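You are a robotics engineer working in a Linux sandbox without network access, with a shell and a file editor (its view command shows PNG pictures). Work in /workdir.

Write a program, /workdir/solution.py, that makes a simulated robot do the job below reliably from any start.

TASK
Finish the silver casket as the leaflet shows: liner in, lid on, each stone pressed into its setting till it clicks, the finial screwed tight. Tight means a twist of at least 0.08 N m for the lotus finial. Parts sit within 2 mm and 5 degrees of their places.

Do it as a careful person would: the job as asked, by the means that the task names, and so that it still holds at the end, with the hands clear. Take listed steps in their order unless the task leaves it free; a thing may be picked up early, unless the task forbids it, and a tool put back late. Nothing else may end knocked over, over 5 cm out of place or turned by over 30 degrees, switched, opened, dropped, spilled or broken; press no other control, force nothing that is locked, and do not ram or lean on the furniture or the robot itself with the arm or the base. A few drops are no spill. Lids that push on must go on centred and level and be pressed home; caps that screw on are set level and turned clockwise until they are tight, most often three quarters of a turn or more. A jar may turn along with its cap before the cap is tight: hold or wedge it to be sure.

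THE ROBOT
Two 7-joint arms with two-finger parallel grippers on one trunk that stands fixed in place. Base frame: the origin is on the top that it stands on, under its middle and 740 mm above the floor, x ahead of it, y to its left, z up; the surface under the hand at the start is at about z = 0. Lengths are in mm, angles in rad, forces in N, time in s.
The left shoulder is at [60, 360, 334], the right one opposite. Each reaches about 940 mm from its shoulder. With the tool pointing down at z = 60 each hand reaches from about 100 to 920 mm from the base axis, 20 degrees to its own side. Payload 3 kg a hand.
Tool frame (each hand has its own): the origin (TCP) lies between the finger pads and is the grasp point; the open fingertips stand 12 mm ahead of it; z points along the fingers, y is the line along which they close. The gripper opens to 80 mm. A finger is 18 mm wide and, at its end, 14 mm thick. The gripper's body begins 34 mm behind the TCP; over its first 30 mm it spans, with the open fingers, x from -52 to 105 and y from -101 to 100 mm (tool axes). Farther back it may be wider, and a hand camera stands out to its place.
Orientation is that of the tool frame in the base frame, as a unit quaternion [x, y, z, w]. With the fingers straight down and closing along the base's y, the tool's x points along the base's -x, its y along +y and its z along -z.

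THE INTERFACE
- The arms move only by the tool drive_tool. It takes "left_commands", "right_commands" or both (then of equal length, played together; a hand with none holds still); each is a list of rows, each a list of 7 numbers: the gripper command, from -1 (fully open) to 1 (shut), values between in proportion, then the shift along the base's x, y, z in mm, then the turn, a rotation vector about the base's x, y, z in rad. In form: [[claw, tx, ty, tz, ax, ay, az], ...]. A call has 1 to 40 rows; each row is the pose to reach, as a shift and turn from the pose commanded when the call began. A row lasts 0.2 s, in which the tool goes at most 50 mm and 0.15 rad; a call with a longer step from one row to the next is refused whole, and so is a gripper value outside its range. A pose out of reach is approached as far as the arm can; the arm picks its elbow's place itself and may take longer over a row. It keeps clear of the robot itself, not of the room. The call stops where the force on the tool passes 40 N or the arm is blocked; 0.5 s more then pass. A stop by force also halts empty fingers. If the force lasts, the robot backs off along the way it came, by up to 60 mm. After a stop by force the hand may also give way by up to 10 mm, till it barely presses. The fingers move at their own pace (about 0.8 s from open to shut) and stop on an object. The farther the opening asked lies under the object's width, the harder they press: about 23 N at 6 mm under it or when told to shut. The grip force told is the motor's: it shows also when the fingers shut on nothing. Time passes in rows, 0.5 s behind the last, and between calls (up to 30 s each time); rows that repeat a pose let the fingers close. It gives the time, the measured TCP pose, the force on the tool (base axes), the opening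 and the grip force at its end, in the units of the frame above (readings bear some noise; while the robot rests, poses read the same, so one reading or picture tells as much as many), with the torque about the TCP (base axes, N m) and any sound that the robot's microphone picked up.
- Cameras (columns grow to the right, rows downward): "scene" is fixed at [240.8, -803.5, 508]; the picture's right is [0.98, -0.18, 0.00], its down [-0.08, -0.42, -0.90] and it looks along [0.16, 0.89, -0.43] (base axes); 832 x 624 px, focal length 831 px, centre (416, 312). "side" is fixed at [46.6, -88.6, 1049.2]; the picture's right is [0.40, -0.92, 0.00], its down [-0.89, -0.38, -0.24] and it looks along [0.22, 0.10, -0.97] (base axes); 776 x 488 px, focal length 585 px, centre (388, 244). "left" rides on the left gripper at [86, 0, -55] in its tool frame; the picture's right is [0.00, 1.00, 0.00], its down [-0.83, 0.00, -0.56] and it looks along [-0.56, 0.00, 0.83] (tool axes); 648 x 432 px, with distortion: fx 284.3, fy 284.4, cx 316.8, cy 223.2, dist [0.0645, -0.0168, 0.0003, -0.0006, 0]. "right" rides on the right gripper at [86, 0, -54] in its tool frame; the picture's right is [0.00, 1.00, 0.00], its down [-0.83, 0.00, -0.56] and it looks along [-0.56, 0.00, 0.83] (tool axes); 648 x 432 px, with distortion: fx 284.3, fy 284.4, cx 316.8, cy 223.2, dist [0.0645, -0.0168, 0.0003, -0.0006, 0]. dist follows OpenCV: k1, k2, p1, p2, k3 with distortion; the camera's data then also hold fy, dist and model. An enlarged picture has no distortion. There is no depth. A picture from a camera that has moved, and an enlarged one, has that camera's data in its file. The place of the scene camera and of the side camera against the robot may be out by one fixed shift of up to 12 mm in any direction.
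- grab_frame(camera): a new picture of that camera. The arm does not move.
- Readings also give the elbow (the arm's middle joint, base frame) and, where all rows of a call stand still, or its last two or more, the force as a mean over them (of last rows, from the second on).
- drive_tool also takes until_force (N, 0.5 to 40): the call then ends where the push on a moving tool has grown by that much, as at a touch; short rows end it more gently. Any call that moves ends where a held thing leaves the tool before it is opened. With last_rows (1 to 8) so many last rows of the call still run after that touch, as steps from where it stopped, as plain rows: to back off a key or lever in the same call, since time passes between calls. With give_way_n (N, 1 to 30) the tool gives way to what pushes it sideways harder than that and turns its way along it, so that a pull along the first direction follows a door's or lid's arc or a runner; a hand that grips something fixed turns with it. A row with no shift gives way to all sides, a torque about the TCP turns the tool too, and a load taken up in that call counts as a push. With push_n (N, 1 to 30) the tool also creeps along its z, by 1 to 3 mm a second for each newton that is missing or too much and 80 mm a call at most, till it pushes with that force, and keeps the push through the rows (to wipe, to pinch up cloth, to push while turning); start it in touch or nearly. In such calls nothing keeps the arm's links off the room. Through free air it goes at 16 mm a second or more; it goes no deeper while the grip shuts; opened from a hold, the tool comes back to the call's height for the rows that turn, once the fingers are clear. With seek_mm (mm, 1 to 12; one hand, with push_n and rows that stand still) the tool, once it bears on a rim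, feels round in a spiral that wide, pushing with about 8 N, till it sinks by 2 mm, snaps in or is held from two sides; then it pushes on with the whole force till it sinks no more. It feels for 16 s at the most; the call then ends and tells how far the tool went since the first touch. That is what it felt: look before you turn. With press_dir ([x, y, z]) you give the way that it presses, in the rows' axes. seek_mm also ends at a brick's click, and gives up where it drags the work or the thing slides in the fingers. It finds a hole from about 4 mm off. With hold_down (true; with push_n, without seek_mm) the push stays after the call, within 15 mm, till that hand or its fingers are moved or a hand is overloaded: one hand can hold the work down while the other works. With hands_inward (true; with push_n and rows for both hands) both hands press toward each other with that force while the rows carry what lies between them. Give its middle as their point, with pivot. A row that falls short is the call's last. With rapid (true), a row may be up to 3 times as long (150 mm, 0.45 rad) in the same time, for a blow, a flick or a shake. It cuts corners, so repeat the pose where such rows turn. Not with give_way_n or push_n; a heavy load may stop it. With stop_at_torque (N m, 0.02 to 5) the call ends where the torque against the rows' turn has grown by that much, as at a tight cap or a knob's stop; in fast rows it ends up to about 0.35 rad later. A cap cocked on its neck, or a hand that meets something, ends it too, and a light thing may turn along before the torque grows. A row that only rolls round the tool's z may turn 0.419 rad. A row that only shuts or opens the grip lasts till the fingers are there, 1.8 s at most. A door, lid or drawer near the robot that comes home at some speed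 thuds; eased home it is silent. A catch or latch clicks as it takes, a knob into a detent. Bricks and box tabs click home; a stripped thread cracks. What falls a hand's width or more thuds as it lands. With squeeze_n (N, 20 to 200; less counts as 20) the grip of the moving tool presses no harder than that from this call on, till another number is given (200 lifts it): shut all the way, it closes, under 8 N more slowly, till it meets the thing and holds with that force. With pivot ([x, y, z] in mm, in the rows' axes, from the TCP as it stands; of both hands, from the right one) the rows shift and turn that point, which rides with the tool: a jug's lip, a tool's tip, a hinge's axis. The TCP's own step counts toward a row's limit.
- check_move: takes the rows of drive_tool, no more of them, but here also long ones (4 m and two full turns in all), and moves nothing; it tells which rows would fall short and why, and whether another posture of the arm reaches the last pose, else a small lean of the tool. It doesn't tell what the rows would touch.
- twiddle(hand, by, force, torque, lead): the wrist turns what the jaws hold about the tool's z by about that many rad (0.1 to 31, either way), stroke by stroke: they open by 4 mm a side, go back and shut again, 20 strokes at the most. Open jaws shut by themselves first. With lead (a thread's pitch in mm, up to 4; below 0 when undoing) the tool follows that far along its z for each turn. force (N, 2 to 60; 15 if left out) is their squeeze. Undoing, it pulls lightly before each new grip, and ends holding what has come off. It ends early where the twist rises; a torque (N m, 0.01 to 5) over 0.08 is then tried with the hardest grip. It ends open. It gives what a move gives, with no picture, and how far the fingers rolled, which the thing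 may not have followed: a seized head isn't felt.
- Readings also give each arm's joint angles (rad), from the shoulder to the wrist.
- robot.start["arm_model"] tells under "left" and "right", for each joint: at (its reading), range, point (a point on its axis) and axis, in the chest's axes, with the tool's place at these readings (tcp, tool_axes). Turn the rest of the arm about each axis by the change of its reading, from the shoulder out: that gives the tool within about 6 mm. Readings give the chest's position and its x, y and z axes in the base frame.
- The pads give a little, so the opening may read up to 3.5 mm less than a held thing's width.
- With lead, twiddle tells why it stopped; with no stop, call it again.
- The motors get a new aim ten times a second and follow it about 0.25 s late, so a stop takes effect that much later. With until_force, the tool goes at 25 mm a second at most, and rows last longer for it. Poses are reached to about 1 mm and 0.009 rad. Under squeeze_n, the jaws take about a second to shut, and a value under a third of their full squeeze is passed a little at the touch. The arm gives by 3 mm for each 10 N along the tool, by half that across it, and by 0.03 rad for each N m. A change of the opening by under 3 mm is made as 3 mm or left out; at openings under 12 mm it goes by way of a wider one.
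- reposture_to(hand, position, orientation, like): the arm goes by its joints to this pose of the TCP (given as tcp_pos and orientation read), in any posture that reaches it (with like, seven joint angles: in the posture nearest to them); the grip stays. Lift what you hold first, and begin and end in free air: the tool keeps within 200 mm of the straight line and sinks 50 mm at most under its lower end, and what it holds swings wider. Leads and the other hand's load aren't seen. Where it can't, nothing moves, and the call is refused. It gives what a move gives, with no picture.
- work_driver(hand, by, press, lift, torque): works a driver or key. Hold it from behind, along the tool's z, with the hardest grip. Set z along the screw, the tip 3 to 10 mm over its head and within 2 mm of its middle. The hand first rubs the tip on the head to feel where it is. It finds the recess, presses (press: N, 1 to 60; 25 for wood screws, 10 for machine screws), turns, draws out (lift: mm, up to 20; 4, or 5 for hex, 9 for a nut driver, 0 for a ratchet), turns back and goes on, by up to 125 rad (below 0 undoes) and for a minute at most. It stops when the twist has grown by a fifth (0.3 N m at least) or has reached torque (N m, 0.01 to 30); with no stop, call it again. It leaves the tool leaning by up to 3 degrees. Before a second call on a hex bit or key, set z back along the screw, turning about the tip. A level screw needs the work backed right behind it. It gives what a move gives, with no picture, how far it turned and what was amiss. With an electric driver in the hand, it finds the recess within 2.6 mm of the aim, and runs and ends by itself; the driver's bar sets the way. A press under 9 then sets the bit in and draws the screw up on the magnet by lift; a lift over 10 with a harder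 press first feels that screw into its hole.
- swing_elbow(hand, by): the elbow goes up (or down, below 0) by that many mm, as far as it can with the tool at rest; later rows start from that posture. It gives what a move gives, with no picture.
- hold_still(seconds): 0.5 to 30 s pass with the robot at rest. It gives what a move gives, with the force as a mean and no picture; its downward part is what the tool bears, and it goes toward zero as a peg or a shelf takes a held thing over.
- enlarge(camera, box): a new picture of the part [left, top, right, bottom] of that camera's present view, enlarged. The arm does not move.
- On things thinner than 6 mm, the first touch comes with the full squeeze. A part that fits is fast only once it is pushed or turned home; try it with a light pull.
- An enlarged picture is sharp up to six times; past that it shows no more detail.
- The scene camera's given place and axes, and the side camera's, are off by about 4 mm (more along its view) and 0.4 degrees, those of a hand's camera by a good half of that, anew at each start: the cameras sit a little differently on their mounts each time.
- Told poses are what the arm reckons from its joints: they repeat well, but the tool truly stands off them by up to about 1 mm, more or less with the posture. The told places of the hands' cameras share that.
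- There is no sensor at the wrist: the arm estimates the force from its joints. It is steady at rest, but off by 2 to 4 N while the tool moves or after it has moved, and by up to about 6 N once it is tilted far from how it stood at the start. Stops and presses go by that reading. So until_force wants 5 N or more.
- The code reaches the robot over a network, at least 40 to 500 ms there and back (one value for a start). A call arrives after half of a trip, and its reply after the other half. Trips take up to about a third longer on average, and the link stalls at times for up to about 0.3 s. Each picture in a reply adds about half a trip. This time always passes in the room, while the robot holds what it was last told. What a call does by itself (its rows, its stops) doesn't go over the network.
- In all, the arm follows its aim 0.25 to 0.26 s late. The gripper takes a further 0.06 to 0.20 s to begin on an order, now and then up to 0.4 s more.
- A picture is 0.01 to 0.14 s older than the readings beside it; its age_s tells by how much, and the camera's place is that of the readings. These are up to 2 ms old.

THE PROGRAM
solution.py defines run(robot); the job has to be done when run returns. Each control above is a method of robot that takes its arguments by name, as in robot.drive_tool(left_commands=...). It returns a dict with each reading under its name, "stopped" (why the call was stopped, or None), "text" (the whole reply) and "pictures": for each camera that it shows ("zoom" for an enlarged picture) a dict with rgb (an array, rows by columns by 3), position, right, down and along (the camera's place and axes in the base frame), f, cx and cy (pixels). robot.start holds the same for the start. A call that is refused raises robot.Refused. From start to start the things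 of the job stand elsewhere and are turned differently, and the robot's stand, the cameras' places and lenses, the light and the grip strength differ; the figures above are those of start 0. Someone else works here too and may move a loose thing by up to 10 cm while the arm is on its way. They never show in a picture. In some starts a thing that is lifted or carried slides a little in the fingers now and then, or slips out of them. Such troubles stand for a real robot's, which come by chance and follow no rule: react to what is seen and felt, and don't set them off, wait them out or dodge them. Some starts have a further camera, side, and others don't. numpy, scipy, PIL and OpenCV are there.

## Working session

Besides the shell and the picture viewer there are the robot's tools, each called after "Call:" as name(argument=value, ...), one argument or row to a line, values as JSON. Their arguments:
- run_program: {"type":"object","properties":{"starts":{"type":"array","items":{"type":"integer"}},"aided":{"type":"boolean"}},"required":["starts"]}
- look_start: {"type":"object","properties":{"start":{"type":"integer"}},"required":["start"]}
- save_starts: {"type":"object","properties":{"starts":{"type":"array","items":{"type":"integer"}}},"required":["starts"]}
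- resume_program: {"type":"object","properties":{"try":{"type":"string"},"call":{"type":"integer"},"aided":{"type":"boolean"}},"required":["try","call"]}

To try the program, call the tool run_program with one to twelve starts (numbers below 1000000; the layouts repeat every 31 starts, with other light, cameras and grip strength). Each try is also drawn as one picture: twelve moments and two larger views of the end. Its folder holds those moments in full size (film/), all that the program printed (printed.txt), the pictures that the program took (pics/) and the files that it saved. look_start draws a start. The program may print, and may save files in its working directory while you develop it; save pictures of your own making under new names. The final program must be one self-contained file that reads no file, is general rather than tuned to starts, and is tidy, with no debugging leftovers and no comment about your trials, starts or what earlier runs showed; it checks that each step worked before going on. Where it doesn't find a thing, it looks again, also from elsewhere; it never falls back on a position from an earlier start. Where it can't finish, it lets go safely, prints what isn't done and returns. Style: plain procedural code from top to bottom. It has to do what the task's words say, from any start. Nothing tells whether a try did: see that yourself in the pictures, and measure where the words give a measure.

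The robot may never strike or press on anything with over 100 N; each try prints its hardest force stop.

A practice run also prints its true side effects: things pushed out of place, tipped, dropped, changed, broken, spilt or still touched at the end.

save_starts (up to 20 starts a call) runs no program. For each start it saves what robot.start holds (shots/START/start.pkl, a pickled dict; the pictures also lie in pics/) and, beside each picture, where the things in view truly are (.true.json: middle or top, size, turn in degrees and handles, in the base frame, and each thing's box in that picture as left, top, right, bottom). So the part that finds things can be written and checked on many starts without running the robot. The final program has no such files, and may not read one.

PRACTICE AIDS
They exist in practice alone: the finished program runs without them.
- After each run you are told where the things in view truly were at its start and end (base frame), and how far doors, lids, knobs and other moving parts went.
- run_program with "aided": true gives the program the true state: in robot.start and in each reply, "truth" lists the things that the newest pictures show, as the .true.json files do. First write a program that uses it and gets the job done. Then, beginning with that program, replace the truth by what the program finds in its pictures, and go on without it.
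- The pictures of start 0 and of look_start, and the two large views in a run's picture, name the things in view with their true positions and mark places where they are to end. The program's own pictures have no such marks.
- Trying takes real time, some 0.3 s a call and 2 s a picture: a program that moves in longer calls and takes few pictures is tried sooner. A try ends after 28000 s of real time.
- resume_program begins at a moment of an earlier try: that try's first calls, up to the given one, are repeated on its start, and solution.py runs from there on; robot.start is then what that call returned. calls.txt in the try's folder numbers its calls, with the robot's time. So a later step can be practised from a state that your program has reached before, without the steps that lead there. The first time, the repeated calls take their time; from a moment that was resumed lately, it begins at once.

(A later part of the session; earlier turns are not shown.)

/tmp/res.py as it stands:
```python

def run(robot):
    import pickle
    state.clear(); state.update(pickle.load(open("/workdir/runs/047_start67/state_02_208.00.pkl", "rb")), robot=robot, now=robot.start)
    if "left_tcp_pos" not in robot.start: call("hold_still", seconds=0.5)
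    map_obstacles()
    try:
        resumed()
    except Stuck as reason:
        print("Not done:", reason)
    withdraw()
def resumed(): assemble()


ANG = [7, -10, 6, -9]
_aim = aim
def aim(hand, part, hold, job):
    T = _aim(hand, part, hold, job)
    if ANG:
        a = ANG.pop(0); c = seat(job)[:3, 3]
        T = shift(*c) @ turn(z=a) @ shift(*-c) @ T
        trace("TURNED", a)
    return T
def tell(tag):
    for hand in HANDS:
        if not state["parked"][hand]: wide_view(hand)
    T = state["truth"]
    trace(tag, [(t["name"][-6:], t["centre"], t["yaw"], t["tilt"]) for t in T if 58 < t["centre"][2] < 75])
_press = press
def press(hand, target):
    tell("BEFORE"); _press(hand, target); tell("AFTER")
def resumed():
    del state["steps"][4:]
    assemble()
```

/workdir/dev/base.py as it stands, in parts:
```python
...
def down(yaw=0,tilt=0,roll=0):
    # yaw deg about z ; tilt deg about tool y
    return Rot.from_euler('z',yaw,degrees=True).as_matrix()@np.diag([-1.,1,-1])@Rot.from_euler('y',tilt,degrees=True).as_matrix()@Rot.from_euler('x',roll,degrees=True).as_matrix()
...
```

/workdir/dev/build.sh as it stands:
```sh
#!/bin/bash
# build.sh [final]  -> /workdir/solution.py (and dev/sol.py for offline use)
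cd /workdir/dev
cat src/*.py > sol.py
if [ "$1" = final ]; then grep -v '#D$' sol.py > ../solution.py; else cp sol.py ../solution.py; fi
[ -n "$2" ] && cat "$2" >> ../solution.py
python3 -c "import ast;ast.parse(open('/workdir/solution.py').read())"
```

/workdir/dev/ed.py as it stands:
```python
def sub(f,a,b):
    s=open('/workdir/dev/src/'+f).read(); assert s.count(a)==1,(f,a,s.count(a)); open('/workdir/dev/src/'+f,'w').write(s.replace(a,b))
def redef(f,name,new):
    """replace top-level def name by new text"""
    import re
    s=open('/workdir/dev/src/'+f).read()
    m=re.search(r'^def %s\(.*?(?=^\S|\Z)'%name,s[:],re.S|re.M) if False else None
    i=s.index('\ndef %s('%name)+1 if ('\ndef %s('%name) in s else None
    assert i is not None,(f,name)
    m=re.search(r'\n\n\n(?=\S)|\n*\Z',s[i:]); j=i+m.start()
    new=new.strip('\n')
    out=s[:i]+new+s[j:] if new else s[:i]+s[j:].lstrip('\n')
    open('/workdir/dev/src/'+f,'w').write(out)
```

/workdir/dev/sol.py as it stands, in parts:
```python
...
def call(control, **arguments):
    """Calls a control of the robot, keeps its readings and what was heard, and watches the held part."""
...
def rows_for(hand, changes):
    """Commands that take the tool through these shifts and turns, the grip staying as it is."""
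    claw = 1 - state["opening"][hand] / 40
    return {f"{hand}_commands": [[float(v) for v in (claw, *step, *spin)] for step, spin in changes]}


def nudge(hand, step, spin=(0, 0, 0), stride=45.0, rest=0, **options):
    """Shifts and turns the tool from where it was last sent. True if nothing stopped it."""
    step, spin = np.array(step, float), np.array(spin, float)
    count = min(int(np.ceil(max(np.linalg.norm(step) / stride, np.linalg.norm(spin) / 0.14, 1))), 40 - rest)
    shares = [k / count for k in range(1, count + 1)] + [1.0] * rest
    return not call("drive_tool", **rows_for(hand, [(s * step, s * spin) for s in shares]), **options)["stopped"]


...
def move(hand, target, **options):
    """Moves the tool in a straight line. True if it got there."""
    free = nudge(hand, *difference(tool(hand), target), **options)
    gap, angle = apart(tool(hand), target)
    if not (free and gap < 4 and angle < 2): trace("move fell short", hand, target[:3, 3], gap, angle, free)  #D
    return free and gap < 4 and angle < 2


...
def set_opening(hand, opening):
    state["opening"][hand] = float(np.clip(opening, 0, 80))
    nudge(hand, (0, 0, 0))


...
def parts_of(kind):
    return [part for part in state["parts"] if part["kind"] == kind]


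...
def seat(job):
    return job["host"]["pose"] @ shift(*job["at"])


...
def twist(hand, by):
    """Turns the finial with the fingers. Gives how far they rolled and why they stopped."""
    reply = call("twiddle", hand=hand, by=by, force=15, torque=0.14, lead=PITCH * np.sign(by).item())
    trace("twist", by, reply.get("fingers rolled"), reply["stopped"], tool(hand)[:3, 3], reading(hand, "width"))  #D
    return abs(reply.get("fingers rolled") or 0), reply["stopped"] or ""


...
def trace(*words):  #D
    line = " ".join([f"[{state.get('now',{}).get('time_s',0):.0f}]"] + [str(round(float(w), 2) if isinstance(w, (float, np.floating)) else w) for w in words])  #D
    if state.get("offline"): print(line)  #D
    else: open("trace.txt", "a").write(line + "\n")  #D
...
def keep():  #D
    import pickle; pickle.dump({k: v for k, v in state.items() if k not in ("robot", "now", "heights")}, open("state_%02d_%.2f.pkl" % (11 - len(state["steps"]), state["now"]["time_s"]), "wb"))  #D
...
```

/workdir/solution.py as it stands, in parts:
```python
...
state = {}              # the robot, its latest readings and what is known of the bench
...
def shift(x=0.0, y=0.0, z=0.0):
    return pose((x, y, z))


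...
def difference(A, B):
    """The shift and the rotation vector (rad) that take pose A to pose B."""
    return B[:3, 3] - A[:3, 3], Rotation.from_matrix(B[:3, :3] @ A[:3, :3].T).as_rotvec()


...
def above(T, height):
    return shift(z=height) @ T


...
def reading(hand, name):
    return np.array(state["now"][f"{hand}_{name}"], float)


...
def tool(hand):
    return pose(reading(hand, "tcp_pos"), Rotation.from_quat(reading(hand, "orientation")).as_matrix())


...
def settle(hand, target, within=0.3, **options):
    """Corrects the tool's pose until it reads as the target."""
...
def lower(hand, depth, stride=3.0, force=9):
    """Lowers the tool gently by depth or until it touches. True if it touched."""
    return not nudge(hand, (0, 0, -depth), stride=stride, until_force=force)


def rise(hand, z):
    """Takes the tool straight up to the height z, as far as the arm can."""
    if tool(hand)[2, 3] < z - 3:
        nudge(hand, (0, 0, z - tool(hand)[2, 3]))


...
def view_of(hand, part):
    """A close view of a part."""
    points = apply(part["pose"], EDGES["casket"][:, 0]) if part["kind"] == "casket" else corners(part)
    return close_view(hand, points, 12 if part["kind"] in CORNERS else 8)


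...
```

```bash
cd /workdir; for t in runs/0{2,3,4,5}*/trace.txt; do grep -A3 "finial down" $t | grep -v swivel | awk -v n=$(basename $(dirname $t)) '/finial down/{if(l)print l; gsub(/[][]/," "); l=n" z "$NF" xy "$(NF-2)" "$(NF-1)" ->"; k=0; next} {k++; if(k<=1){s=$0; gsub(/  */," ",s); l=l" "substr(s,8,75)}} END{if(l)print l}'; done | sort -k3 -n
```

```text
024_start3 z -1.8 xy 0.1 -0.6 -> 'stopped': None, 'time_s': 417.0, 'right_tcp_pos': [211.1, 109.0, 98.3], 'r
026_start5 z 3.44 xy 0.05 0.19 -> twist 12.6 12.6 None [213.7 8.8 94.5] 32.0
037_start34 z 3.79 xy 0.57 -0.38 -> twist 12.6 12.6 None [211.5 109.9 95.6] 32.1
047_start65 z 3.91 xy 0.3 -0.05 -> twist 12.6 12.6 None [212.2 110.4 93.5] 32.2
047_start67 z 3.92 xy 0.33 0.13 -> twist 12.6 12.6 None [211.8 9.6 95.5] 32.2
035_start30 z 4.16 xy -0.12 0.81 -> twist 12.6 12.6 None [213.3 9. 94.6] 32.2
026_start2 z 4.22 xy 0.04 0.08 -> wist 12.6 12.6 None [262.1 59.2 95.3] 32.2
031_start7 z 4.24 xy 0.17 -0.12 -> twist 12.6 12.6 None [264.6 109.1 94.7] 32.2
051_start83 z 4.25 xy 0.33 1.84 -> twist 12.6 12.6 None [263.2 59.3 94.8] 31.9
051_start79 z 4.36 xy -0.24 -0.78 -> twist 12.6 12.6 None [262.9 59.1 95.3] 32.2
031_start24 z 4.37 xy 0.38 0.21 -> twist 12.6 12.6 None [264. 60.5 95.1] 32.1
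049_start73 z 4.4 xy -0.18 -0.16 -> twist 12.6 12.6 None [262.8 58.8 94.9] 32.1
051_start81 z 4.42 xy 0.06 -0.7 -> twist 12.6 12.6 None [263.2 110.7 95.1] 32.0
051_start84 z 4.47 xy 0.3 -0.15 -> twist 12.6 12.6 None [261.9 160.3 97.4] 32.1
049_start72 z 4.48 xy -0.44 0.19 -> twist 12.6 12.6 None [213.2 60.6 94.6] 32.4
031_start29 z 4.57 xy 0.74 0.03 -> twist 12.6 12.6 None [262.8 60.4 95. ] 31.9
039_start47 z 4.65 xy 0.52 -0.29 -> twist 12.6 12.6 None [261.9 60.4 94.9] 32.2
028_start9 z 4.68 xy 0.92 -0.62 -> twist 12.6 12.6 None [262.6 60.9 95.2] 32.1
049_start71 z 4.7 xy 0.39 -1.73 -> twist 12.6 12.6 None [263.2 60.6 96.1] 32.2
037_start43 z 4.73 xy 1.4 0.03 -> twist 12.6 12.6 None [261.8 258.9 95.4] 32.0
047_start60 z 4.8 xy -0.04 0.06 -> twist 12.6 12.6 None [262.3 59.7 94.9] 31.9
037_start33 z 4.81 xy 0.6 -0.19 -> twist 12.6 12.6 None [265.1 60.2 97.5] 31.9
049_start68 z 4.81 xy 0.07 0.01 -> twist 12.6 12.6 None [263.9 108.9 95.7] 31.8
051_start80 z 4.81 xy -0.34 0.13 -> twist 12.6 12.6 None [212.9 108.8 94.9] 31.9
039_start50 z 4.82 xy -0.2 -0.45 -> twist 12.6 12.6 None [262.8 109.7 95.3] 32.1
031_start13 z 4.83 xy 0.58 -0.02 -> twist 12.6 12.6 None [212.1 10.6 96.3] 31.9
031_start26 z 4.84 xy 0.58 -0.81 -> twist 12.6 12.6 None [262.1 60.2 95.6] 31.9
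028_start20 z 4.86 xy 0.84 0.94 -> twist 12.6 12.6 None [261.9 8.9 95.7] 32.1
026_start4 z 4.89 xy 0.01 -0.25 -> twist 12.6 12.6 None [264.9 59.7 96.9] 32.0
047_start61 z 4.91 xy -0.49 0.01 -> twist 12.6 12.6 None [212.9 8.9 96.2] 32.1
047_start64 z 4.94 xy 0.11 1.09 -> twist 12.6 12.6 None [262.1 59.6 94.4] 32.2
039_start90 z 4.95 xy 0.7 1.1 -> twist 12.6 12.6 None [262.6 458.7 96.5] 32.0
049_start70 z 4.97 xy -0.26 -0.04 -> twist 12.6 12.6 None [264.3 59.2 95. ] 31.9
039_start48 z 5. xy 0.09 -1.03 -> twist 12.6 12.6 None [262.6 61.4 94.6] 32.0
037_start41 z 5.03 xy 0.17 1.18 -> twist 12.6 12.6 None [213.4 58.2 95.6] 32.1
051_start78 z 5.03 xy 0.02 -0.04 -> twist 12.6 12.6 None [263.1 59.7 95.8] 32.3
039_start42 z 5.07 xy -0.1 0.23 -> twist 12.6 12.6 None [262.5 59. 95.4] 32.2
047_start63 z 5.34 xy 0.25 -0.63 -> twist 12.6 12.6 None [262.8 60.5 95.9] 32.3
051_start82 z 5.35 xy 0.02 -0.11 -> twist 12.6 12.6 None [264.8 10.9 96.8] 32.2
037_start40 z 5.36 xy 0.28 -0.93 -> twist 12.6 12.6 None [262. 60.2 95.4] 32.0
049_start74 z 5.42 xy 0.31 -0.71 -> twist 12.6 12.04 None [262.6 259.2 96.6] 32.2
031_start23 z 5.44 xy 0.03 -0.74 -> twist 12.6 12.6 None [263. 59.7 96.7] 32.1
037_start32 z 5.46 xy 0.06 -0.42 -> twist 12.6 12.6 None [263.3 60.6 96.9] 31.9
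047_start66 z 5.57 xy 0.41 0.9 -> twist 12.6 12.6 None [263.3 59.6 96.3] 32.1
049_start69 z 5.76 xy 0.67 -0.31 -> twist 12.6 12.6 None [262.4 110.2 95.7] 32.2
049_start76 z 5.8 xy -0.6 1.8 -> twist 12.6 12.6 None [262.3 58.8 97.4] 32.2
051_start77 z 5.92 xy -0.22 0.87 -> twist 12.6 12.6 None [263.9 9.2 95.4] 32.2
037_start36 z 6.05 xy 0.03 -0.05 -> twist 12.6 12.6 None [214.3 10.5 97. ] 32.3
037_start58 z 6.41 xy -0.19 0.35 -> twist 12.6 12.6 None [262.9 60.9 98.4] 32.2
037_start35 z 6.47 xy 0.57 0.3 -> twist 12.6 12.6 None [263.7 59. 96.9] 31.9
037_start37 z 6.82 xy -0.12 0.19 -> twist 12.6 12.6 None [264. 111.5 96. ] 32.0
051_start83 z 6.89 xy 0.39 0.75 -> !! twiddle None the grip shut on nothing
047_start62 z 6.93 xy 0.23 -1.11 -> twist 12.6 12.6 None [263.4 10.6 97.1] 32.2
039_start45 z 7.07 xy 0.17 -0.82 -> twist 12.6 12.6 None [263.6 62. 97.7] 31.9
031_start0 z 7.08 xy 0.21 -0.45 -> twist 12.6 12.6 None [262.7 9.7 99.2] 32.1
037_start39 z 7.23 xy 0.37 -0.14 -> twist 12.6 12.6 None [262.3 61.1 99.5] 32.0
031_start25 z 7.51 xy -0.03 -0.2 -> twist 12.6 12.6 None [262.1 158.6 99.2] 32.0
028_start15 z 7.6 xy -0.12 0.27 -> twist 12.6 12.6 None [264.3 11.1 98.9] 31.9
039_start45 z 7.68 xy -0.53 0.5 -> ways down [(-2.1, 416, -194), (-1.7, 406, -18), (-1.7, 406, -18), (-1.7, 40
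031_start25 z 7.7 xy -0.03 0.1 -> ways down [(-2.6, 418, -70), (-1.7, 96, 142), (-1.7, 96, 142), (-1.7, 96, 1
031_start25 z 7.72 xy -0.24 0.55 -> ways down [(-2.6, 418, -70), (-2.6, 418, -70), (-1.7, 96, 142), (-1.7, 96, 
031_start25 z 7.87 xy -0.12 -0.1 -> ways down [(-2.6, 418, -70), (-2.6, 418, -70), (-1.7, 96, 142), (-1.7, 96, 
037_start32 z 7.9 xy -0.11 0.48 -> ways down [(-2.3, 419, -142), (-2.3, 418, -141), (-2.3, 417, -142), (-2.2, 
028_start15 z 7.91 xy 0.29 0.09 -> put down [ 405.91 124.29 0.31 -114.18 1.11] tilt 0
031_start25 z 7.94 xy -0.12 0.01 -> ways down [(-2.6, 418, -70), (-1.7, 96, 142), (-1.7, 96, 142), (-1.7, 96, 1
039_start45 z 7.94 xy -0.19 0.12 -> ways down [(-2.1, 416, -198), (-1.7, 404, -20), (-1.7, 404, -20), (-1.7, 40
047_start62 z 8. xy 0.26 0.9 -> ways down [(-2.9, 330, 184), (-2.9, 304, 234), (-2.8, 378, 212), (-2.8, 304
028_start9 z 8.19 xy -0.45 -0.03 -> put down [ 409.84 -20.68 1.46 -155.77 0.83] tilt 0
028_start15 z 8.26 xy 0.4 -0.29 -> put down [ 405.69 123.35 0.15 -134.2 0.89] tilt 0
037_start34 z 9.24 xy -0.6 0.68 -> ways down [(-2.8, 328, 256), (-2.6, 368, -40), (-2.5, 360, 16), (-2.3, 360,
```

```bash
cd /workdir/dev; cat resume.sh; cat x10.py; ls ../runs/051_start83/state_*; grep -n "142[0-9]\.\|143[0-9]\.\|144[0-9]\.\|145[0-9]\." ../runs/051_start83/calls.txt | tail -32 | cut -d: -f2 | tr '\n' ';'
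```

```text
#!/bin/bash
# resume.sh RUN STEP [extra] -> builds solution.py that resumes at the kept state of that step; prints call number
f=$(ls /workdir/runs/$1/state_$(printf %02d $2)_*.pkl | sort -t_ -k4 -n | ${PICK:-head -1}); t=$(basename $f .pkl | cut -d_ -f3)
cat > /tmp/res.py <<F

def run(robot):
    import pickle
    state.clear(); state.update(pickle.load(open("$f", "rb")), robot=robot, now=robot.start)
    if "left_tcp_pos" not in robot.start: call("hold_still", seconds=0.5)
    map_obstacles()
    try:
        resumed()
    except Stuck as reason:
        print("Not done:", reason)
    withdraw()
def resumed(): assemble()
F
[ -n "$3" ] && cat $3 >> /tmp/res.py
/workdir/dev/build.sh dev /tmp/res.py
echo "time $t"; grep -n "" /workdir/runs/$1/calls.txt | python3 -c "
import sys,re
t=$t; L=[l for l in sys.stdin]
for l in L:
    m=re.search(r'(\d+\.\d+) s',l)
    if m and abs(float(m.group(1))-t)<.6: print(l[:110].rstrip())"


ANG = [7, -10, 6, -9]
_aim = aim
def aim(hand, part, hold, job):
    T = _aim(hand, part, hold, job)
    if ANG:
        a = ANG.pop(0); c = seat(job)[:3, 3]
        T = shift(*c) @ turn(z=a) @ shift(*-c) @ T
        trace("TURNED", a)
    return T
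def tell(tag):
    for hand in HANDS:
        if not state["parked"][hand]: wide_view(hand)
    T = state["truth"]
    trace(tag, [(t["name"][-6:], t["centre"], t["yaw"], t["tilt"]) for t in T if 58 < t["centre"][2] < 75])
_press = press
def press(hand, target):
    tell("BEFORE"); _press(hand, target); tell("AFTER")
def resumed():
    del state["steps"][4:]
    assemble()
../runs/051_start83/state_00_91.00.pkl
../runs/051_start83/state_01_265.50.pkl
../runs/051_start83/state_02_330.00.pkl
../runs/051_start83/state_03_509.20.pkl
../runs/051_start83/state_04_613.00.pkl
../runs/051_start83/state_05_771.60.pkl
../runs/051_start83/state_06_868.90.pkl
../runs/051_start83/state_07_1039.20.pkl
../runs/051_start83/state_08_1124.80.pkl
../runs/051_start83/state_09_1208.20.pkl
../runs/051_start83/state_10_1301.50.pkl
../runs/051_start83/state_10_1452.30.pkl
../runs/051_start83/state_10_1707.60.pkl
934 1420.3 s drive_tool;935 1423.7 s drive_tool;936 1425.4 s drive_tool;937 1426.8 s drive_tool;938 1427.9 s drive_tool;939 1429.8 s drive_tool;940 1431.2 s drive_tool;941 1431.6 s check_move;942 1433.1 s drive_tool;943 1435.1 s reposture_to;944 1435.3 s check_move;945 1436.3 s drive_tool;946 1436.5 s check_move;947 1438.1 s drive_tool;948 1438.3 s enlarge;949 1440.0 s drive_tool;950 1440.2 s enlarge;951 1441.2 s enlarge;952 1443.2 s drive_tool;953 1444.7 s drive_tool;954 1446.1 s drive_tool;955 1447.4 s drive_tool;956 1448.8 s drive_tool;957 1450.1 s drive_tool;958 1452.3 s drive_tool;
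```

```bash
cd /workdir/dev; cat > x11.py <<'EOF'


def resumed():
    hand = state["held"][0]
    target = shift(-0.39, -0.75, -6.89) @ tool(hand)
    state["heard"] = ""
    for dx, dy in [(0, 0)] + [(x, y) for y in (-1.5, 0, 1.5) for x in (-1.5, 0, 1.5)] + [(0, 2.5), (0, -2.5), (2.5, 0), (-2.5, 0), (0, 0)]:
        rise(hand, target[2, 3] + 13)
        settle(hand, shift(dx, dy) @ above(target, 11), within=0.25)
        idle = reading(hand, "ft_force")
        lower(hand, 12, stride=1, force=6)
        print((dx, dy), "touch", difference(target, tool(hand))[0], reading(hand, "ft_force") - idle)
    view_of(hand, dict(state["held"][1], pose=tool(hand) @ state["held"][2]))
    print([(t["name"], t["centre"], t["tilt"]) for t in state["truth"] if "fin" in t["name"] or "lid" in t["name"]], tool(hand)[:3, 3])
def withdraw(): pass
EOF
PICK="sed -n 2p" ./resume.sh 051_start83 10 x11.py; grep state_10 ../solution.py
```

```text
time 1452.30
958:958 1452.3 s drive_tool
    state.clear(); state.update(pickle.load(open("/workdir/runs/051_start83/state_10_1452.30.pkl", "rb")), robot=robot, now=robot.start)
```

Call:
resume_program(
  try="051_start83",
  call=958,
  aided=true,
)

```text
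start 83: the program ran to its end; ended at 1595 s after 103 calls; force stops 0; side effects: casket finial is still touched; picture: runs/052_start83/film.png
truly, at the start (base frame, mm): velvet liner middle [379.0, 175.0, 14.0], turned 174.0 degrees; casket lid middle [386.0, 377.0, 16.0], turned -22.0 degrees; oval turquoise middle [383.0, -224.0, 6.0], turned -108.0 degrees; oval turquoise middle [35.0, -107.0, 6.0], turned -131.0 degrees; square amethyst middle [123.0, 101.0, 5.0], turned -18.0 degrees; square amethyst middle [427.0, -211.0, 5.0], turned 148.0 degrees; round garnet middle [374.0, 70.0, 5.0], turned 33.0 degrees; round garnet middle [377.0, -118.0, 13.0], turned 68.0 degrees; round garnet middle [292.0, -263.0, 5.0], turned -131.0 degrees; round garnet middle [173.0, -2.0, 5.0], turned -140.0 degrees; lotus finial middle [173.0, -250.0, 11.0], turned -130.0 degrees; leaflet middle [578.0, 19.0, 133.0], turned -95.0 degrees; teal-stone link middle [353.0, -342.0, 25.0], turned -90.0 degrees; leaflet middle [564.0, -510.0, 133.0], turned -90.0 degrees; teal-stone link middle [293.0, -342.0, 25.0], turned -90.0 degrees; link rest middle [290.0, -342.0, 7.0], turned -90.0 degrees
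truly, at the end (base frame, mm): velvet liner middle [263.0, 59.0, 30.0], turned -90.0 degrees; casket lid middle [263.0, 56.0, 67.0], turned -91.0 degrees; oval turquoise middle [263.0, 25.0, 67.0], turned -91.0 degrees; oval turquoise middle [263.0, 87.0, 66.0], turned -90.0 degrees; square amethyst middle [235.0, 56.0, 66.0], turned 179.0 degrees; square amethyst middle [291.0, 54.0, 68.0], turned 89.0 degrees; round garnet middle [291.0, 9.0, 67.0], turned 26.0 degrees; round garnet middle [233.0, 10.0, 67.0], turned 81.0 degrees; round garnet middle [234.0, 102.0, 65.0], turned 111.0 degrees; round garnet middle [292.0, 101.0, 66.0], turned -115.0 degrees; lotus finial middle [263.0, 56.0, 97.0], turned -65.0 degrees; silver casket middle [263.0, 59.0, 32.0], turned -90.0 degrees; sorting board middle [300.0, -116.0, 4.0], turned -90.0 degrees; leaflet middle [578.0, 19.0, 133.0], turned -95.0 degrees; teal-stone link middle [293.0, -342.0, 25.0], turned -90.0 degrees; teal-stone link middle [233.0, -342.0, 25.0], turned -90.0 degrees
(0, 0) touch [-0.21  0.65  7.09] [0.4 0.5 1.2]
(-1.5, -1.5) touch [-1.51 -1.35  7.09] [ 0.4 -1.4  2.8]
(0, -1.5) touch [-0.01 -1.25  6.99] [0.3 0.3 2.5]
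(1.5, -1.5) touch [ 1.29 -1.55  6.89] [-1.2 -0.2  2.9]
(-1.5, 0) touch [-1.81 -0.55  6.89] [-1.2 -0.4  1. ]
(0, 0) touch [ 0.69 -0.45  6.89] [-0.2 -0.1  1. ]
(1.5, 0) touch [ 2.09 -0.25  6.99] [ 0.3 -1.   1.5]
(-1.5, 1.5) touch [-1.41  1.35  6.79] [-1.7 -0.2  2.2]
(0, 1.5) touch [0.49 2.25 4.39] [0.4 2.2 0.4]
(1.5, 1.5) touch [0.79 2.45 6.69] [-1.2  0.   3.2]
(0, 2.5) touch [0.19 2.75 3.89] [ 1.3 -0.1 -0.4]
(0, -2.5) touch [ 0.29 -1.95  9.29] [-0.7 -0.8  1. ]
(2.5, 0) touch [ 2.29 -0.15  9.29] [ 1.2 -1.7  0.6]
(-2.5, 0) touch [-2.11  0.65  8.39] [ 0.  -0.2  0.1]
(0, 0) touch [-0.01  0.15  8.69] [-0.5  0.5 -0.2]
[('casket lid', [263.0, 56.0, 67.0], 2), ('lotus finial', [263.0, 56.0, 97.0], 2)] [262.6  56.7 101.8]
```

```bash
cd /workdir/dev; cat > x11.py <<'EOF'


def tell(hand):
    view_of(hand, dict(state["held"][1], pose=tool(hand) @ state["held"][2]))
    print([(t["name"], t["centre"], t["tilt"]) for t in state["truth"] if "fin" in t["name"] or "lid" in t["name"]], tool(hand)[:3, 3])
def resumed():
    hand = state["held"][0]
    target = shift(-0.39, -0.75, -6.89) @ tool(hand)
    for k in range(2):
        r = call("drive_tool", **rows_for(hand, [((0, 0, 0), (0, 0, 0))] * 2), push_n=8, seek_mm=4)
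        print(r["text"][:700].replace("\n", " | "), {k: v for k, v in r.items() if not k.startswith(("left", "right", "chest", "text", "pictures", "truth"))})
        print(difference(target, tool(hand)), reading(hand, "ft_force"))
        tell(hand)
    print(twist(hand, 3.0), difference(target, tool(hand))[0]); tell(hand)
def withdraw(): pass
EOF
PICK="sed -n 2p" ./resume.sh 051_start83 10 x11.py
```

```text
time 1452.30
958:958 1452.3 s drive_tool
```

Call:
resume_program(
  try="051_start83",
  call=958,
  aided=true,
)

```text
start 83: the program ran to its end; ended at 1477 s after 6 calls; force stops 0; side effects: none; picture: runs/053_start83/film.png
truly, at the start (base frame, mm): velvet liner middle [379.0, 175.0, 14.0], turned 174.0 degrees; casket lid middle [386.0, 377.0, 16.0], turned -22.0 degrees; oval turquoise middle [383.0, -224.0, 6.0], turned -108.0 degrees; oval turquoise middle [35.0, -107.0, 6.0], turned -131.0 degrees; square amethyst middle [123.0, 101.0, 5.0], turned -18.0 degrees; square amethyst middle [427.0, -211.0, 5.0], turned 148.0 degrees; round garnet middle [374.0, 70.0, 5.0], turned 33.0 degrees; round garnet middle [377.0, -118.0, 13.0], turned 68.0 degrees; round garnet middle [292.0, -263.0, 5.0], turned -131.0 degrees; round garnet middle [173.0, -2.0, 5.0], turned -140.0 degrees; lotus finial middle [173.0, -250.0, 11.0], turned -130.0 degrees; leaflet middle [578.0, 19.0, 133.0], turned -95.0 degrees; teal-stone link middle [353.0, -342.0, 25.0], turned -90.0 degrees; leaflet middle [564.0, -510.0, 133.0], turned -90.0 degrees; teal-stone link middle [293.0, -342.0, 25.0], turned -90.0 degrees; link rest middle [290.0, -342.0, 7.0], turned -90.0 degrees
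truly, at the end (base frame, mm): casket lid middle [264.0, 61.0, 62.0], turned -90.0 degrees; oval turquoise middle [264.0, 30.0, 62.0], turned -90.0 degrees; oval turquoise middle [264.0, 92.0, 62.0], turned -90.0 degrees; square amethyst middle [236.0, 61.0, 61.0], turned 179.0 degrees; square amethyst middle [291.0, 61.0, 63.0], turned 105.0 degrees; round garnet middle [293.0, 15.0, 61.0], turned 27.0 degrees; round garnet middle [235.0, 15.0, 61.0], turned 81.0 degrees; round garnet middle [235.0, 107.0, 61.0], turned 112.0 degrees; round garnet middle [293.0, 107.0, 62.0], turned -114.0 degrees; lotus finial middle [264.0, 61.0, 92.0], turned 124.0 degrees; silver casket middle [264.0, 61.0, 32.0], turned -90.0 degrees; sorting board middle [300.0, -116.0, 4.0], turned -90.0 degrees; leaflet middle [578.0, 19.0, 133.0], turned -95.0 degrees; teal-stone link middle [293.0, -342.0, 25.0], turned -90.0 degrees; teal-stone link middle [233.0, -342.0, 25.0], turned -90.0 degrees; link rest middle [290.0, -342.0, 7.0], turned -90.0 degrees
asp_force: 0.1 | left_joint angles: [-1.257, -0.459, -0.038, 2.285, -0.017, 1.314, 0.01] | left_elbow: [36.1, 298.1, 653.8] | right_tcp_pos: [261.4, 60.9, 97.1] | right_orientation: [0.99, 0.141, 0.002, 0.007] | right_ft_force: [3.5, -1.3, -0.1] | right_mean force: [1.29, -0.05, 8.19] | right_wrist_torque: [0.2, 0.15, 0.1] | right_width: 19.8 | right_grasp_force: 43.0 | right_joint angles: [1.065, 0.225, 0.056, 2.505, -0.054, 0.422, -2.255] | right_elbow: [129.1, -225.9, 624.0] | right joints {'stopped': 'stopped in row 2 (right hand): it sank and bears again, or is held from two sides; the commanded pose is now the measured one', 'time_s': 1458.9, 'the right tool went since the first touch': [-1.6, 3.3, -3.1], 'head pan, tilt': [0.288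, 1.19], 'stopped in row 2 (right hand)': 'it sank and bears again, or is held from two sides; the commanded pose is now the measured one'}
(array([-1.21,  4.35,  3.99]), array([-0.01, -0.  , -0.  ])) [ 3.5 -1.3 -0.1]
[('casket lid', [262.0, 60.0, 62.0], 0), ('lotus finial', [262.0, 60.0, 92.0], 0)] [261.4  60.9  97.1]
time_s: 1467.4 | left_tcp_pos: [170.1, 759.8, 430.1] | left_orientation: [-0.604, 0.797, 0.0, 0.001] | left_ft_force: [1.2, 1.3, -2.0] | left_mean force: [1.22, 1.37, -1.99] | left_wrist_torque: [0.06, 0.22, 0.09] | left_width: 31.7 | left_grasp_force: 0.1 | left_joint angles: [-1.257, -0.459, -0.038, 2.285, -0.017, 1.314, 0.01] | left_elbow: [36.1, 298.1, 653.8] | right_tcp_pos: [264.2, 61.6, 97.3] | right_orientation: [0.99, 0.143, 0.002, 0.005] | right_ft_force: [0.9, -0.9, 2.1] | right_mean force: [2.28, -1.66, 7.58] | right_wrist_torque: [0.25, 0.18, 0.0] | right_width: 19.8 | right_grasp_force: 43.5 | right_joint angles: [1.042, 0.229, 0.072, 2.499, -0.061, 0.421, -2.262] | right_elbow: [131.1, -225.9, 622.8] | right joint {'stopped': 'stopped in row 2 (right hand): it sank and bears again, or is held from two sides; the commanded pose is now the measured one', 'time_s': 1467.4, 'the right tool went since the first touch': [2.7, 0.7, 0.2], 'head pan, tilt': [0.288, 1.19], 'stopped in row 2 (right hand)': 'it sank and bears again, or is held from two sides; the commanded pose is now the measured one'}
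(array([1.59, 5.05, 4.19]), array([-0.01, -0.  , -0.  ])) [ 0.9 -0.9  2.1]
[('casket lid', [264.0, 61.0, 62.0], 1), ('lotus finial', [264.0, 61.0, 92.0], 1)] [264.2  61.6  97.3]
(3.002, '') [1.49 4.85 3.19]
[('casket lid', [264.0, 61.0, 62.0], 0), ('lotus finial', [264.0, 61.0, 92.0], 0)] [264.1  61.4  96.3]
```

```bash
cd /workdir/dev; cat > x11.py <<'EOF'


def tell(hand):
    view_of(hand, dict(state["held"][1], pose=tool(hand) @ state["held"][2]))
    print([(t["name"], t["centre"], t["tilt"]) for t in state["truth"] if "fin" in t["name"] or "lid" in t["name"]], tool(hand)[:3, 3])
def resumed():
    hand = state["held"][0]
    target = shift(-0.39, -0.75, -6.89) @ tool(hand)
    for dx, dy in ((0, -4.5), (3, -0.5), (-3, 1)):
        rise(hand, target[2, 3] + 13)
        settle(hand, shift(dx, dy) @ above(target, 11), within=0.25)
        lower(hand, 12, stride=1, force=6)
        print("touch", difference(target, tool(hand))[0])
        nudge(hand, (0, 0, 0), rest=1, push_n=8, seek_mm=4)
        r = state["now"]
        print({k: v for k, v in r.items() if not k.startswith(("left", "right", "chest", "text", "pictures", "truth", "stopped in", "head"))})
        print(difference(target, tool(hand)), reading(hand, "ft_force"))
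        tell(hand)
        if tool(hand)[2, 3] < target[2, 3] + 5.5: break
def withdraw(): pass
EOF
PICK="sed -n 2p" ./resume.sh 051_start83 10 x11.py
```

```text
time 1452.30
958:958 1452.3 s drive_tool
```

Call:
resume_program(
  try="051_start83",
  call=958,
  aided=true,
)

```text
start 83: the program ran to its end; ended at 1467 s after 9 calls; force stops 0; side effects: casket finial is still touched; picture: runs/054_start83/film.png
truly, at the start (base frame, mm): velvet liner middle [379.0, 175.0, 14.0], turned 174.0 degrees; casket lid middle [386.0, 377.0, 16.0], turned -22.0 degrees; oval turquoise middle [383.0, -224.0, 6.0], turned -108.0 degrees; oval turquoise middle [35.0, -107.0, 6.0], turned -131.0 degrees; square amethyst middle [123.0, 101.0, 5.0], turned -18.0 degrees; square amethyst middle [427.0, -211.0, 5.0], turned 148.0 degrees; round garnet middle [374.0, 70.0, 5.0], turned 33.0 degrees; round garnet middle [377.0, -118.0, 13.0], turned 68.0 degrees; round garnet middle [292.0, -263.0, 5.0], turned -131.0 degrees; round garnet middle [173.0, -2.0, 5.0], turned -140.0 degrees; lotus finial middle [173.0, -250.0, 11.0], turned -130.0 degrees; leaflet middle [578.0, 19.0, 133.0], turned -95.0 degrees; teal-stone link middle [353.0, -342.0, 25.0], turned -90.0 degrees; leaflet middle [564.0, -510.0, 133.0], turned -90.0 degrees; teal-stone link middle [293.0, -342.0, 25.0], turned -90.0 degrees; link rest middle [290.0, -342.0, 7.0], turned -90.0 degrees
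truly, at the end (base frame, mm): casket lid middle [263.0, 60.0, 62.0], turned -90.0 degrees; oval turquoise middle [262.0, 29.0, 62.0], turned -90.0 degrees; oval turquoise middle [263.0, 91.0, 62.0], turned -90.0 degrees; square amethyst middle [235.0, 60.0, 61.0], turned 179.0 degrees; square amethyst middle [290.0, 63.0, 63.0], turned -33.0 degrees; round garnet middle [291.0, 14.0, 61.0], turned 27.0 degrees; round garnet middle [233.0, 14.0, 61.0], turned 81.0 degrees; round garnet middle [234.0, 106.0, 61.0], turned 112.0 degrees; round garnet middle [292.0, 106.0, 62.0], turned -114.0 degrees; lotus finial middle [262.0, 48.0, 87.0], turned -64.0 degrees; silver casket middle [263.0, 60.0, 32.0], turned -90.0 degrees; sorting board middle [300.0, -116.0, 4.0], turned -90.0 degrees; leaflet middle [578.0, 19.0, 133.0], turned -95.0 degrees; teal-stone link middle [293.0, -342.0, 25.0], turned -90.0 degrees; teal-stone link middle [233.0, -342.0, 25.0], turned -90.0 degrees; link rest middle [290.0, -342.0, 7.0], turned -90.0 degrees
touch [ 0.09 -3.25  6.99]
{'stopped': 'stopped in row 2 (right hand): it sank and bears again, or is held from two sides; the commanded pose is now the measured one', 'time_s': 1466.9, 'the right tool went since the first touch': [-0.6, -4.6, -8.1]}
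(array([-0.41, -7.95, -1.21]), array([ 0., -0.,  0.])) [ 1.2 -1.   2.1]
[('casket lid', [263.0, 60.0, 62.0], 0), ('lotus finial', [262.0, 48.0, 87.0], 1)] [262.2  48.6  91.9]
```

```bash
cd /workdir/dev; cat > _a.py <<'EOF'
from ed import *
redef('80_assemble.py','screw_on','''
def find_stud(hand, target):
    """Lowers the held finial and, if it lands on top of the stud, feels round for the hole. True if it then sits on the thread."""
    move(hand, above(target, 16), stride=8)
    settle(hand, above(target, 11), within=0.25)
    lower(hand, 12, stride=1, force=6)
    trace("finial down", difference(target, tool(hand))[0])  #D
    sunk = tool(hand)[2, 3] < target[2, 3] + 5.8
    if not sunk:
        nudge(hand, (0, 0, 0), rest=1, push_n=8, seek_mm=4)
        sunk = "it sank and" in str(state["now"]["stopped"]) or tool(hand)[2, 3] < target[2, 3] + 5.8
        trace("seek", state["now"]["stopped"], difference(target, tool(hand))[0])  #D
    return sunk and tool(hand)[2, 3] > target[2, 3] + 2


def screw_on(hand, part, hold, target, job):
    """Sets the finial on the stud and screws it down. True if it ran down the thread to a tight
    stop; otherwise the hand takes it off again."""
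    if find_stud(hand, target):
        keep()  #D
        stud, turned, rolled, stop = (target + tool(hand))[:2, 3] / 2, 0, 0, ""
        while turned < 60 and not (stop and rolled < 1.5):      # a true stop comes again at once
            nudge(hand, (*(stud - tool(hand)[:2, 3]), 0), stride=2)
            rolled, stop = twist(hand, 12.6)
            turned += max(rolled, 1)
            state["opening"][hand] = float(reading(hand, "width"))
        if turned > 22 and "twist" in stop:
            part["pose"], state["held"] = seat(job), None
            nudge(hand, (0, 0, 28), stride=7)
            return True
        for _ in range(3):
            if reading(hand, "grasp_force") < 3:
                twist(hand, -25.0)
        set_opening(hand, 0)
    nudge(hand, (0, 0, 20), stride=4)
    return False
''')
EOF
python3 _a.py; cat > x11.py <<'EOF'


def resumed():
    hand, part, hold = state["held"]
    target = shift(-0.39, -0.75, -6.89) @ tool(hand)
    rise(hand, target[2, 3] + 25)
    print(screw_on(hand, part, hold, target, dict(kind="finial", host=parts_of("lid")[0], at=(0, 0, 24), proud=4)))
    print(open("trace.txt").read())
EOF
PICK="sed -n 2p" ./resume.sh 051_start83 10 x11.py
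```

```text
time 1452.30
958:958 1452.3 s drive_tool
```

Call:
resume_program(
  try="051_start83",
  call=958,
  aided=true,
)

```text
start 83: the program ran to its end; ended at 1649 s after 22 calls; force stops 0; side effects: none; picture: runs/055_start83/film.png
truly, at the start (base frame, mm): velvet liner middle [379.0, 175.0, 14.0], turned 174.0 degrees; casket lid middle [386.0, 377.0, 16.0], turned -22.0 degrees; oval turquoise middle [383.0, -224.0, 6.0], turned -108.0 degrees; oval turquoise middle [35.0, -107.0, 6.0], turned -131.0 degrees; square amethyst middle [123.0, 101.0, 5.0], turned -18.0 degrees; square amethyst middle [427.0, -211.0, 5.0], turned 148.0 degrees; round garnet middle [374.0, 70.0, 5.0], turned 33.0 degrees; round garnet middle [377.0, -118.0, 13.0], turned 68.0 degrees; round garnet middle [292.0, -263.0, 5.0], turned -131.0 degrees; round garnet middle [173.0, -2.0, 5.0], turned -140.0 degrees; lotus finial middle [173.0, -250.0, 11.0], turned -130.0 degrees; leaflet middle [578.0, 19.0, 133.0], turned -95.0 degrees; teal-stone link middle [353.0, -342.0, 25.0], turned -90.0 degrees; leaflet middle [564.0, -510.0, 133.0], turned -90.0 degrees; teal-stone link middle [293.0, -342.0, 25.0], turned -90.0 degrees; link rest middle [290.0, -342.0, 7.0], turned -90.0 degrees
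truly, at the end (base frame, mm): casket lid middle [263.0, 60.0, 62.0], turned -90.0 degrees; oval turquoise middle [263.0, 29.0, 62.0], turned -90.0 degrees; oval turquoise middle [263.0, 91.0, 62.0], turned -89.0 degrees; square amethyst middle [235.0, 60.0, 61.0], turned 180.0 degrees; square amethyst middle [294.0, 35.0, 61.0], turned -60.0 degrees; round garnet middle [292.0, 14.0, 61.0], turned 27.0 degrees; round garnet middle [234.0, 14.0, 61.0], turned 82.0 degrees; round garnet middle [234.0, 106.0, 61.0], turned 112.0 degrees; round garnet middle [291.0, 106.0, 62.0], turned -112.0 degrees; lotus finial middle [263.0, 60.0, 87.0], turned -63.0 degrees; teal-stone link middle [353.0, -342.0, 25.0], turned -90.0 degrees; leaflet middle [564.0, -510.0, 133.0], turned -90.0 degrees; teal-stone link middle [293.0, -342.0, 25.0], turned -90.0 degrees; link rest middle [290.0, -342.0, 7.0], turned -90.0 degrees
True
[1462] finial down [0.49 0.15 6.99]
[1471] !! drive_tool None stopped in row 2 (right hand): it sank and bears again, or is held from two sides; the commanded pos
[1471] seek stopped in row 2 (right hand): it sank and bears again, or is held from two sides; the commanded pose is now the measured one [-1.31  4.75  4.19]
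[1515] twist 12.6 12.6 None [263.7  59.9  95.7] 32.1
[1567] twist 12.6 12.6 None [263.2  59.5  94. ] 32.1
[1626] twist 12.6 11.76 the twist at the wrist rose to the torque asked for [263.8  59.7  92.4] 32.1
[1639] twist 12.6 0.02 the twist at the wrist rose to the torque asked for [262.4  59.1  92.5] 31.9
```

```bash
cd /workdir; for d in runs/047_* runs/049_* runs/051_*; do echo -n "$(basename $d) "; awk '/stone down/{n++} /pressed/{s=$0; gsub(/[][]/," ",s); split(s,a," "); printf "%d(%.1f,%.1f) ", n, a[4], a[5]; n=0}END{print ""}' $d/trace.txt; done; grep "shape lid\|truth err lid\|plan [a-z]* .*True" runs/051_start83/trace.txt | grep -B1 "shape lid" | grep -v "^--" | cut -c1-120 | tail -22
```

```text
047_start60 8(0.8,0.0) 1(0.2,-0.1) 1(-0.2,0.1) 2(-0.2,0.6) 1(0.2,0.1) 1(0.4,0.3) 1(0.4,0.2) 1(0.1,-0.3) 1(0.6,0.6) 
047_start61 1(0.6,-0.1) 1(-0.1,0.4) 2(0.4,-0.1) 1(0.3,-0.0) 1(0.3,0.9) 1(0.6,0.5) 1(-0.4,-0.4) 1(-0.1,-0.2) 
047_start62 1(-0.2,0.4) 1(-0.1,-0.8) 1(0.1,-0.3) 1(0.5,0.1) 5(-0.3,-0.3) 1(-0.2,-0.6) 1(-0.5,-0.1) 1(0.8,0.2) 
047_start63 1(-0.4,-0.1) 1(1.3,-0.0) 1(0.6,0.5) 1(-0.1,0.2) 1(-0.6,0.3) 1(0.2,0.7) 1(0.1,-0.7) 1(0.2,-0.6) 
047_start64 1(0.1,0.4) 1(0.1,0.3) 1(-0.4,0.5) 1(0.1,0.5) 1(0.9,0.4) 1(0.6,0.3) 1(0.8,-0.2) 1(0.3,-0.2) 
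047_start65 1(-0.5,-0.5) 1(-0.1,0.2) 1(0.3,-0.4) 1(-0.7,0.5) 1(-0.5,-0.5) 1(-0.5,0.4) 1(0.5,-0.6) 1(-0.3,0.9) 
047_start66 1(-0.2,0.3) 1(-0.0,-0.2) 1(0.3,0.8) 1(0.3,0.4) 1(0.1,0.8) 1(-0.5,0.6) 1(-0.0,-0.3) 1(0.1,-0.4) 
047_start67 1(-0.1,0.5) 1(0.1,0.1) 1(-0.3,-0.5) 1(-0.0,-0.1) 1(0.8,0.4) 1(-0.1,-0.1) 1(-0.0,-0.3) 1(0.3,0.1) 
049_start68 1(0.3,0.6) 8(0.4,0.5) 1(-0.1,0.0) 1(0.4,0.5) 4(0.0,-0.6) 1(0.6,-0.1) 1(0.8,1.1) 1(-0.4,0.4) 1(-0.3,-0.4) 
049_start69 3(0.6,0.4) 1(-0.5,-0.2) 1(-0.5,0.5) 1(0.1,-0.1) 1(0.1,0.1) 4(-0.4,0.5) 1(0.1,-0.3) 1(0.4,-0.3) 
049_start70 1(-0.8,0.7) 1(0.1,-0.2) 1(-0.1,-0.2) 1(0.0,-0.3) 1(-0.3,0.7) 1(0.7,0.3) 1(0.3,0.1) 1(0.1,-0.1) 
049_start71 1(-0.3,0.1) 1(0.7,-0.4) 1(0.1,0.2) 1(-0.5,1.0) 1(-0.6,0.2) 1(-0.1,0.2) 5(0.3,-1.1) 1(0.5,-1.4) 
049_start72 1(-1.0,-0.2) 1(-0.1,0.2) 1(-0.1,0.3) 1(0.1,0.1) 1(-0.7,0.3) 1(-0.4,-0.8) 1(-0.4,-0.1) 1(0.4,0.5) 
049_start73 1(0.4,0.7) 8(0.7,-0.6) 1(0.4,-0.1) 1(0.5,-0.1) 1(0.1,-0.4) 1(0.5,0.5) 1(-0.4,-0.4) 1(-0.7,0.3) 1(0.2,0.2) 
049_start74 1(-0.0,-0.1) 1(0.5,0.3) 1(-0.1,-0.3) 1(-0.5,-0.0) 1(0.5,0.2) 1(0.6,-1.1) 1(0.7,-0.5) 1(0.7,0.2) 1(-0.2,0.4) 1(0.3,0.6) 1(-0.1,-0.2) 
049_start76 1(-0.8,0.1) 1(-0.4,0.9) 1(-0.1,-0.6) 1(-0.1,-0.1) 1(0.0,0.2) 1(0.5,0.1) 1(0.8,-0.1) 3(0.2,-0.1) 
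051_start77 1(-0.0,0.3) 1(-0.1,-0.6) 1(-0.3,-0.0) 1(-0.7,0.1) 4(0.1,0.4) 1(0.9,0.0) 1(0.2,-0.3) 1(-0.4,-0.5) 
051_start78 1(-0.4,0.1) 1(-0.2,0.1) 1(0.2,0.1) 1(-0.1,-0.1) 1(-0.2,0.3) 1(0.3,0.3) 6(0.2,-0.1) 1(-0.3,-0.3) 
051_start79 1(0.4,0.5) 1(0.7,0.5) 1(-0.2,0.1) 1(0.7,-0.5) 1(-0.1,0.9) 1(0.2,-0.2) 1(-0.6,-0.9) 1(-0.3,0.1) 
051_start80 1(0.6,0.1) 1(-0.3,0.3) 1(-0.2,0.7) 1(0.3,0.6) 3(0.0,0.1) 1(0.3,1.1) 1(0.7,0.0) 1(-0.2,0.3) 
051_start81 1(-0.2,0.1) 1(0.3,0.2) 2(-0.1,-0.3) 2(-0.3,-0.4) 1(0.1,0.8) 1(0.0,-0.1) 1(-0.2,-0.6) 1(0.3,0.2) 
051_start82 1(-0.9,-0.8) 1(-0.2,-0.8) 1(-0.1,-0.2) 8(-0.0,-0.6) 1(0.5,0.1) 2(-0.1,-0.6) 2(0.1,0.1) 1(0.4,0.5) 
051_start83 1(-0.1,0.3) 1(0.8,0.0) 4(0.5,1.4) 1(-0.6,0.7) 2(0.5,0.8) 1(-0.3,0.8) 1(0.4,0.5) 1(-0.1,-0.2) 
051_start84 1(-0.0,-0.3) 1(0.5,0.7) 1(0.7,0.4) 1(0.4,-0.8) 1(0.1,0.6) 1(0.7,0.3) 1(0.3,-0.2) 1(0.5,-0.1) 
[309] shape lid [262.33  57.96 116.19  89.86   0.52] [0.9]
[330] shape lid [262.21  58.35  45.31  90.28   0.41] [0.65, 0.65, 0.64]
[440] plan turquoise [398.08 160.82   5.91] ('r', 0.4, True, 189, 0, 0, 32)
[467] shape lid [260.92  58.14  46.1   89.77   0.16] [0.99]
[547] plan turquoise [ 382.53 -223.54    5.29] ('l', 2.3, True, 253, 0, 0, 32)
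[572] shape lid [261.3   58.82  45.29  90.54   0.25] [0.61, 0.6, 0.61]
[680] plan amethyst [296.5  241.08   5.17] ('r', 0.3, True, 40, 0, 0, 23)
[706] shape lid [261.85  57.19  45.99  89.97   0.14] [0.83]
[802] plan amethyst [ 426.35 -211.89    5.23] ('r', 1.9, True, 58, 0, 0, 23)
[827] shape lid [262.36  57.13  46.07  89.96   0.17] [0.85]
[961] plan garnet [394.05 159.46   4.73] ('r', 0.3, True, 150, 0, 0, 22)
[988] shape lid [261.01  57.36  46.38  89.95   0.27] [0.94]
[1055] plan garnet [172.52  -3.46   4.52] ('r', 4.1, True, 165, 0, 0, 22)
[1084] shape lid [262.85  58.06  46.26  89.77   0.13] [0.79]
[1143] plan garnet [ 377.02 -117.79   12.94] ('r', 0.6, True, 360, 0, 0, 22)
[1167] shape lid [262.46  60.04  45.99  89.29   0.12] [0.86]
[1227] plan garnet [373.7   68.75   4.7 ] ('r', 0.4, True, 180, 0, 0, 22)
[1256] shape lid [263.31  58.02  46.03  89.39   0.25] [0.85]
[1415] plan finial [367.06 210.11  16.94] ('r', 0.0, True, 195, 0, 0, 31)
[1440] shape lid [263.38  57.13  46.16  89.95   0.2 ] [0.81]
[1669] plan finial [398.98 154.83  17.13] ('r', 0.3, True, 150, 0, 0, 31)
[1695] shape lid [263.77  57.54  46.38  89.92   0.23] [0.87]
```

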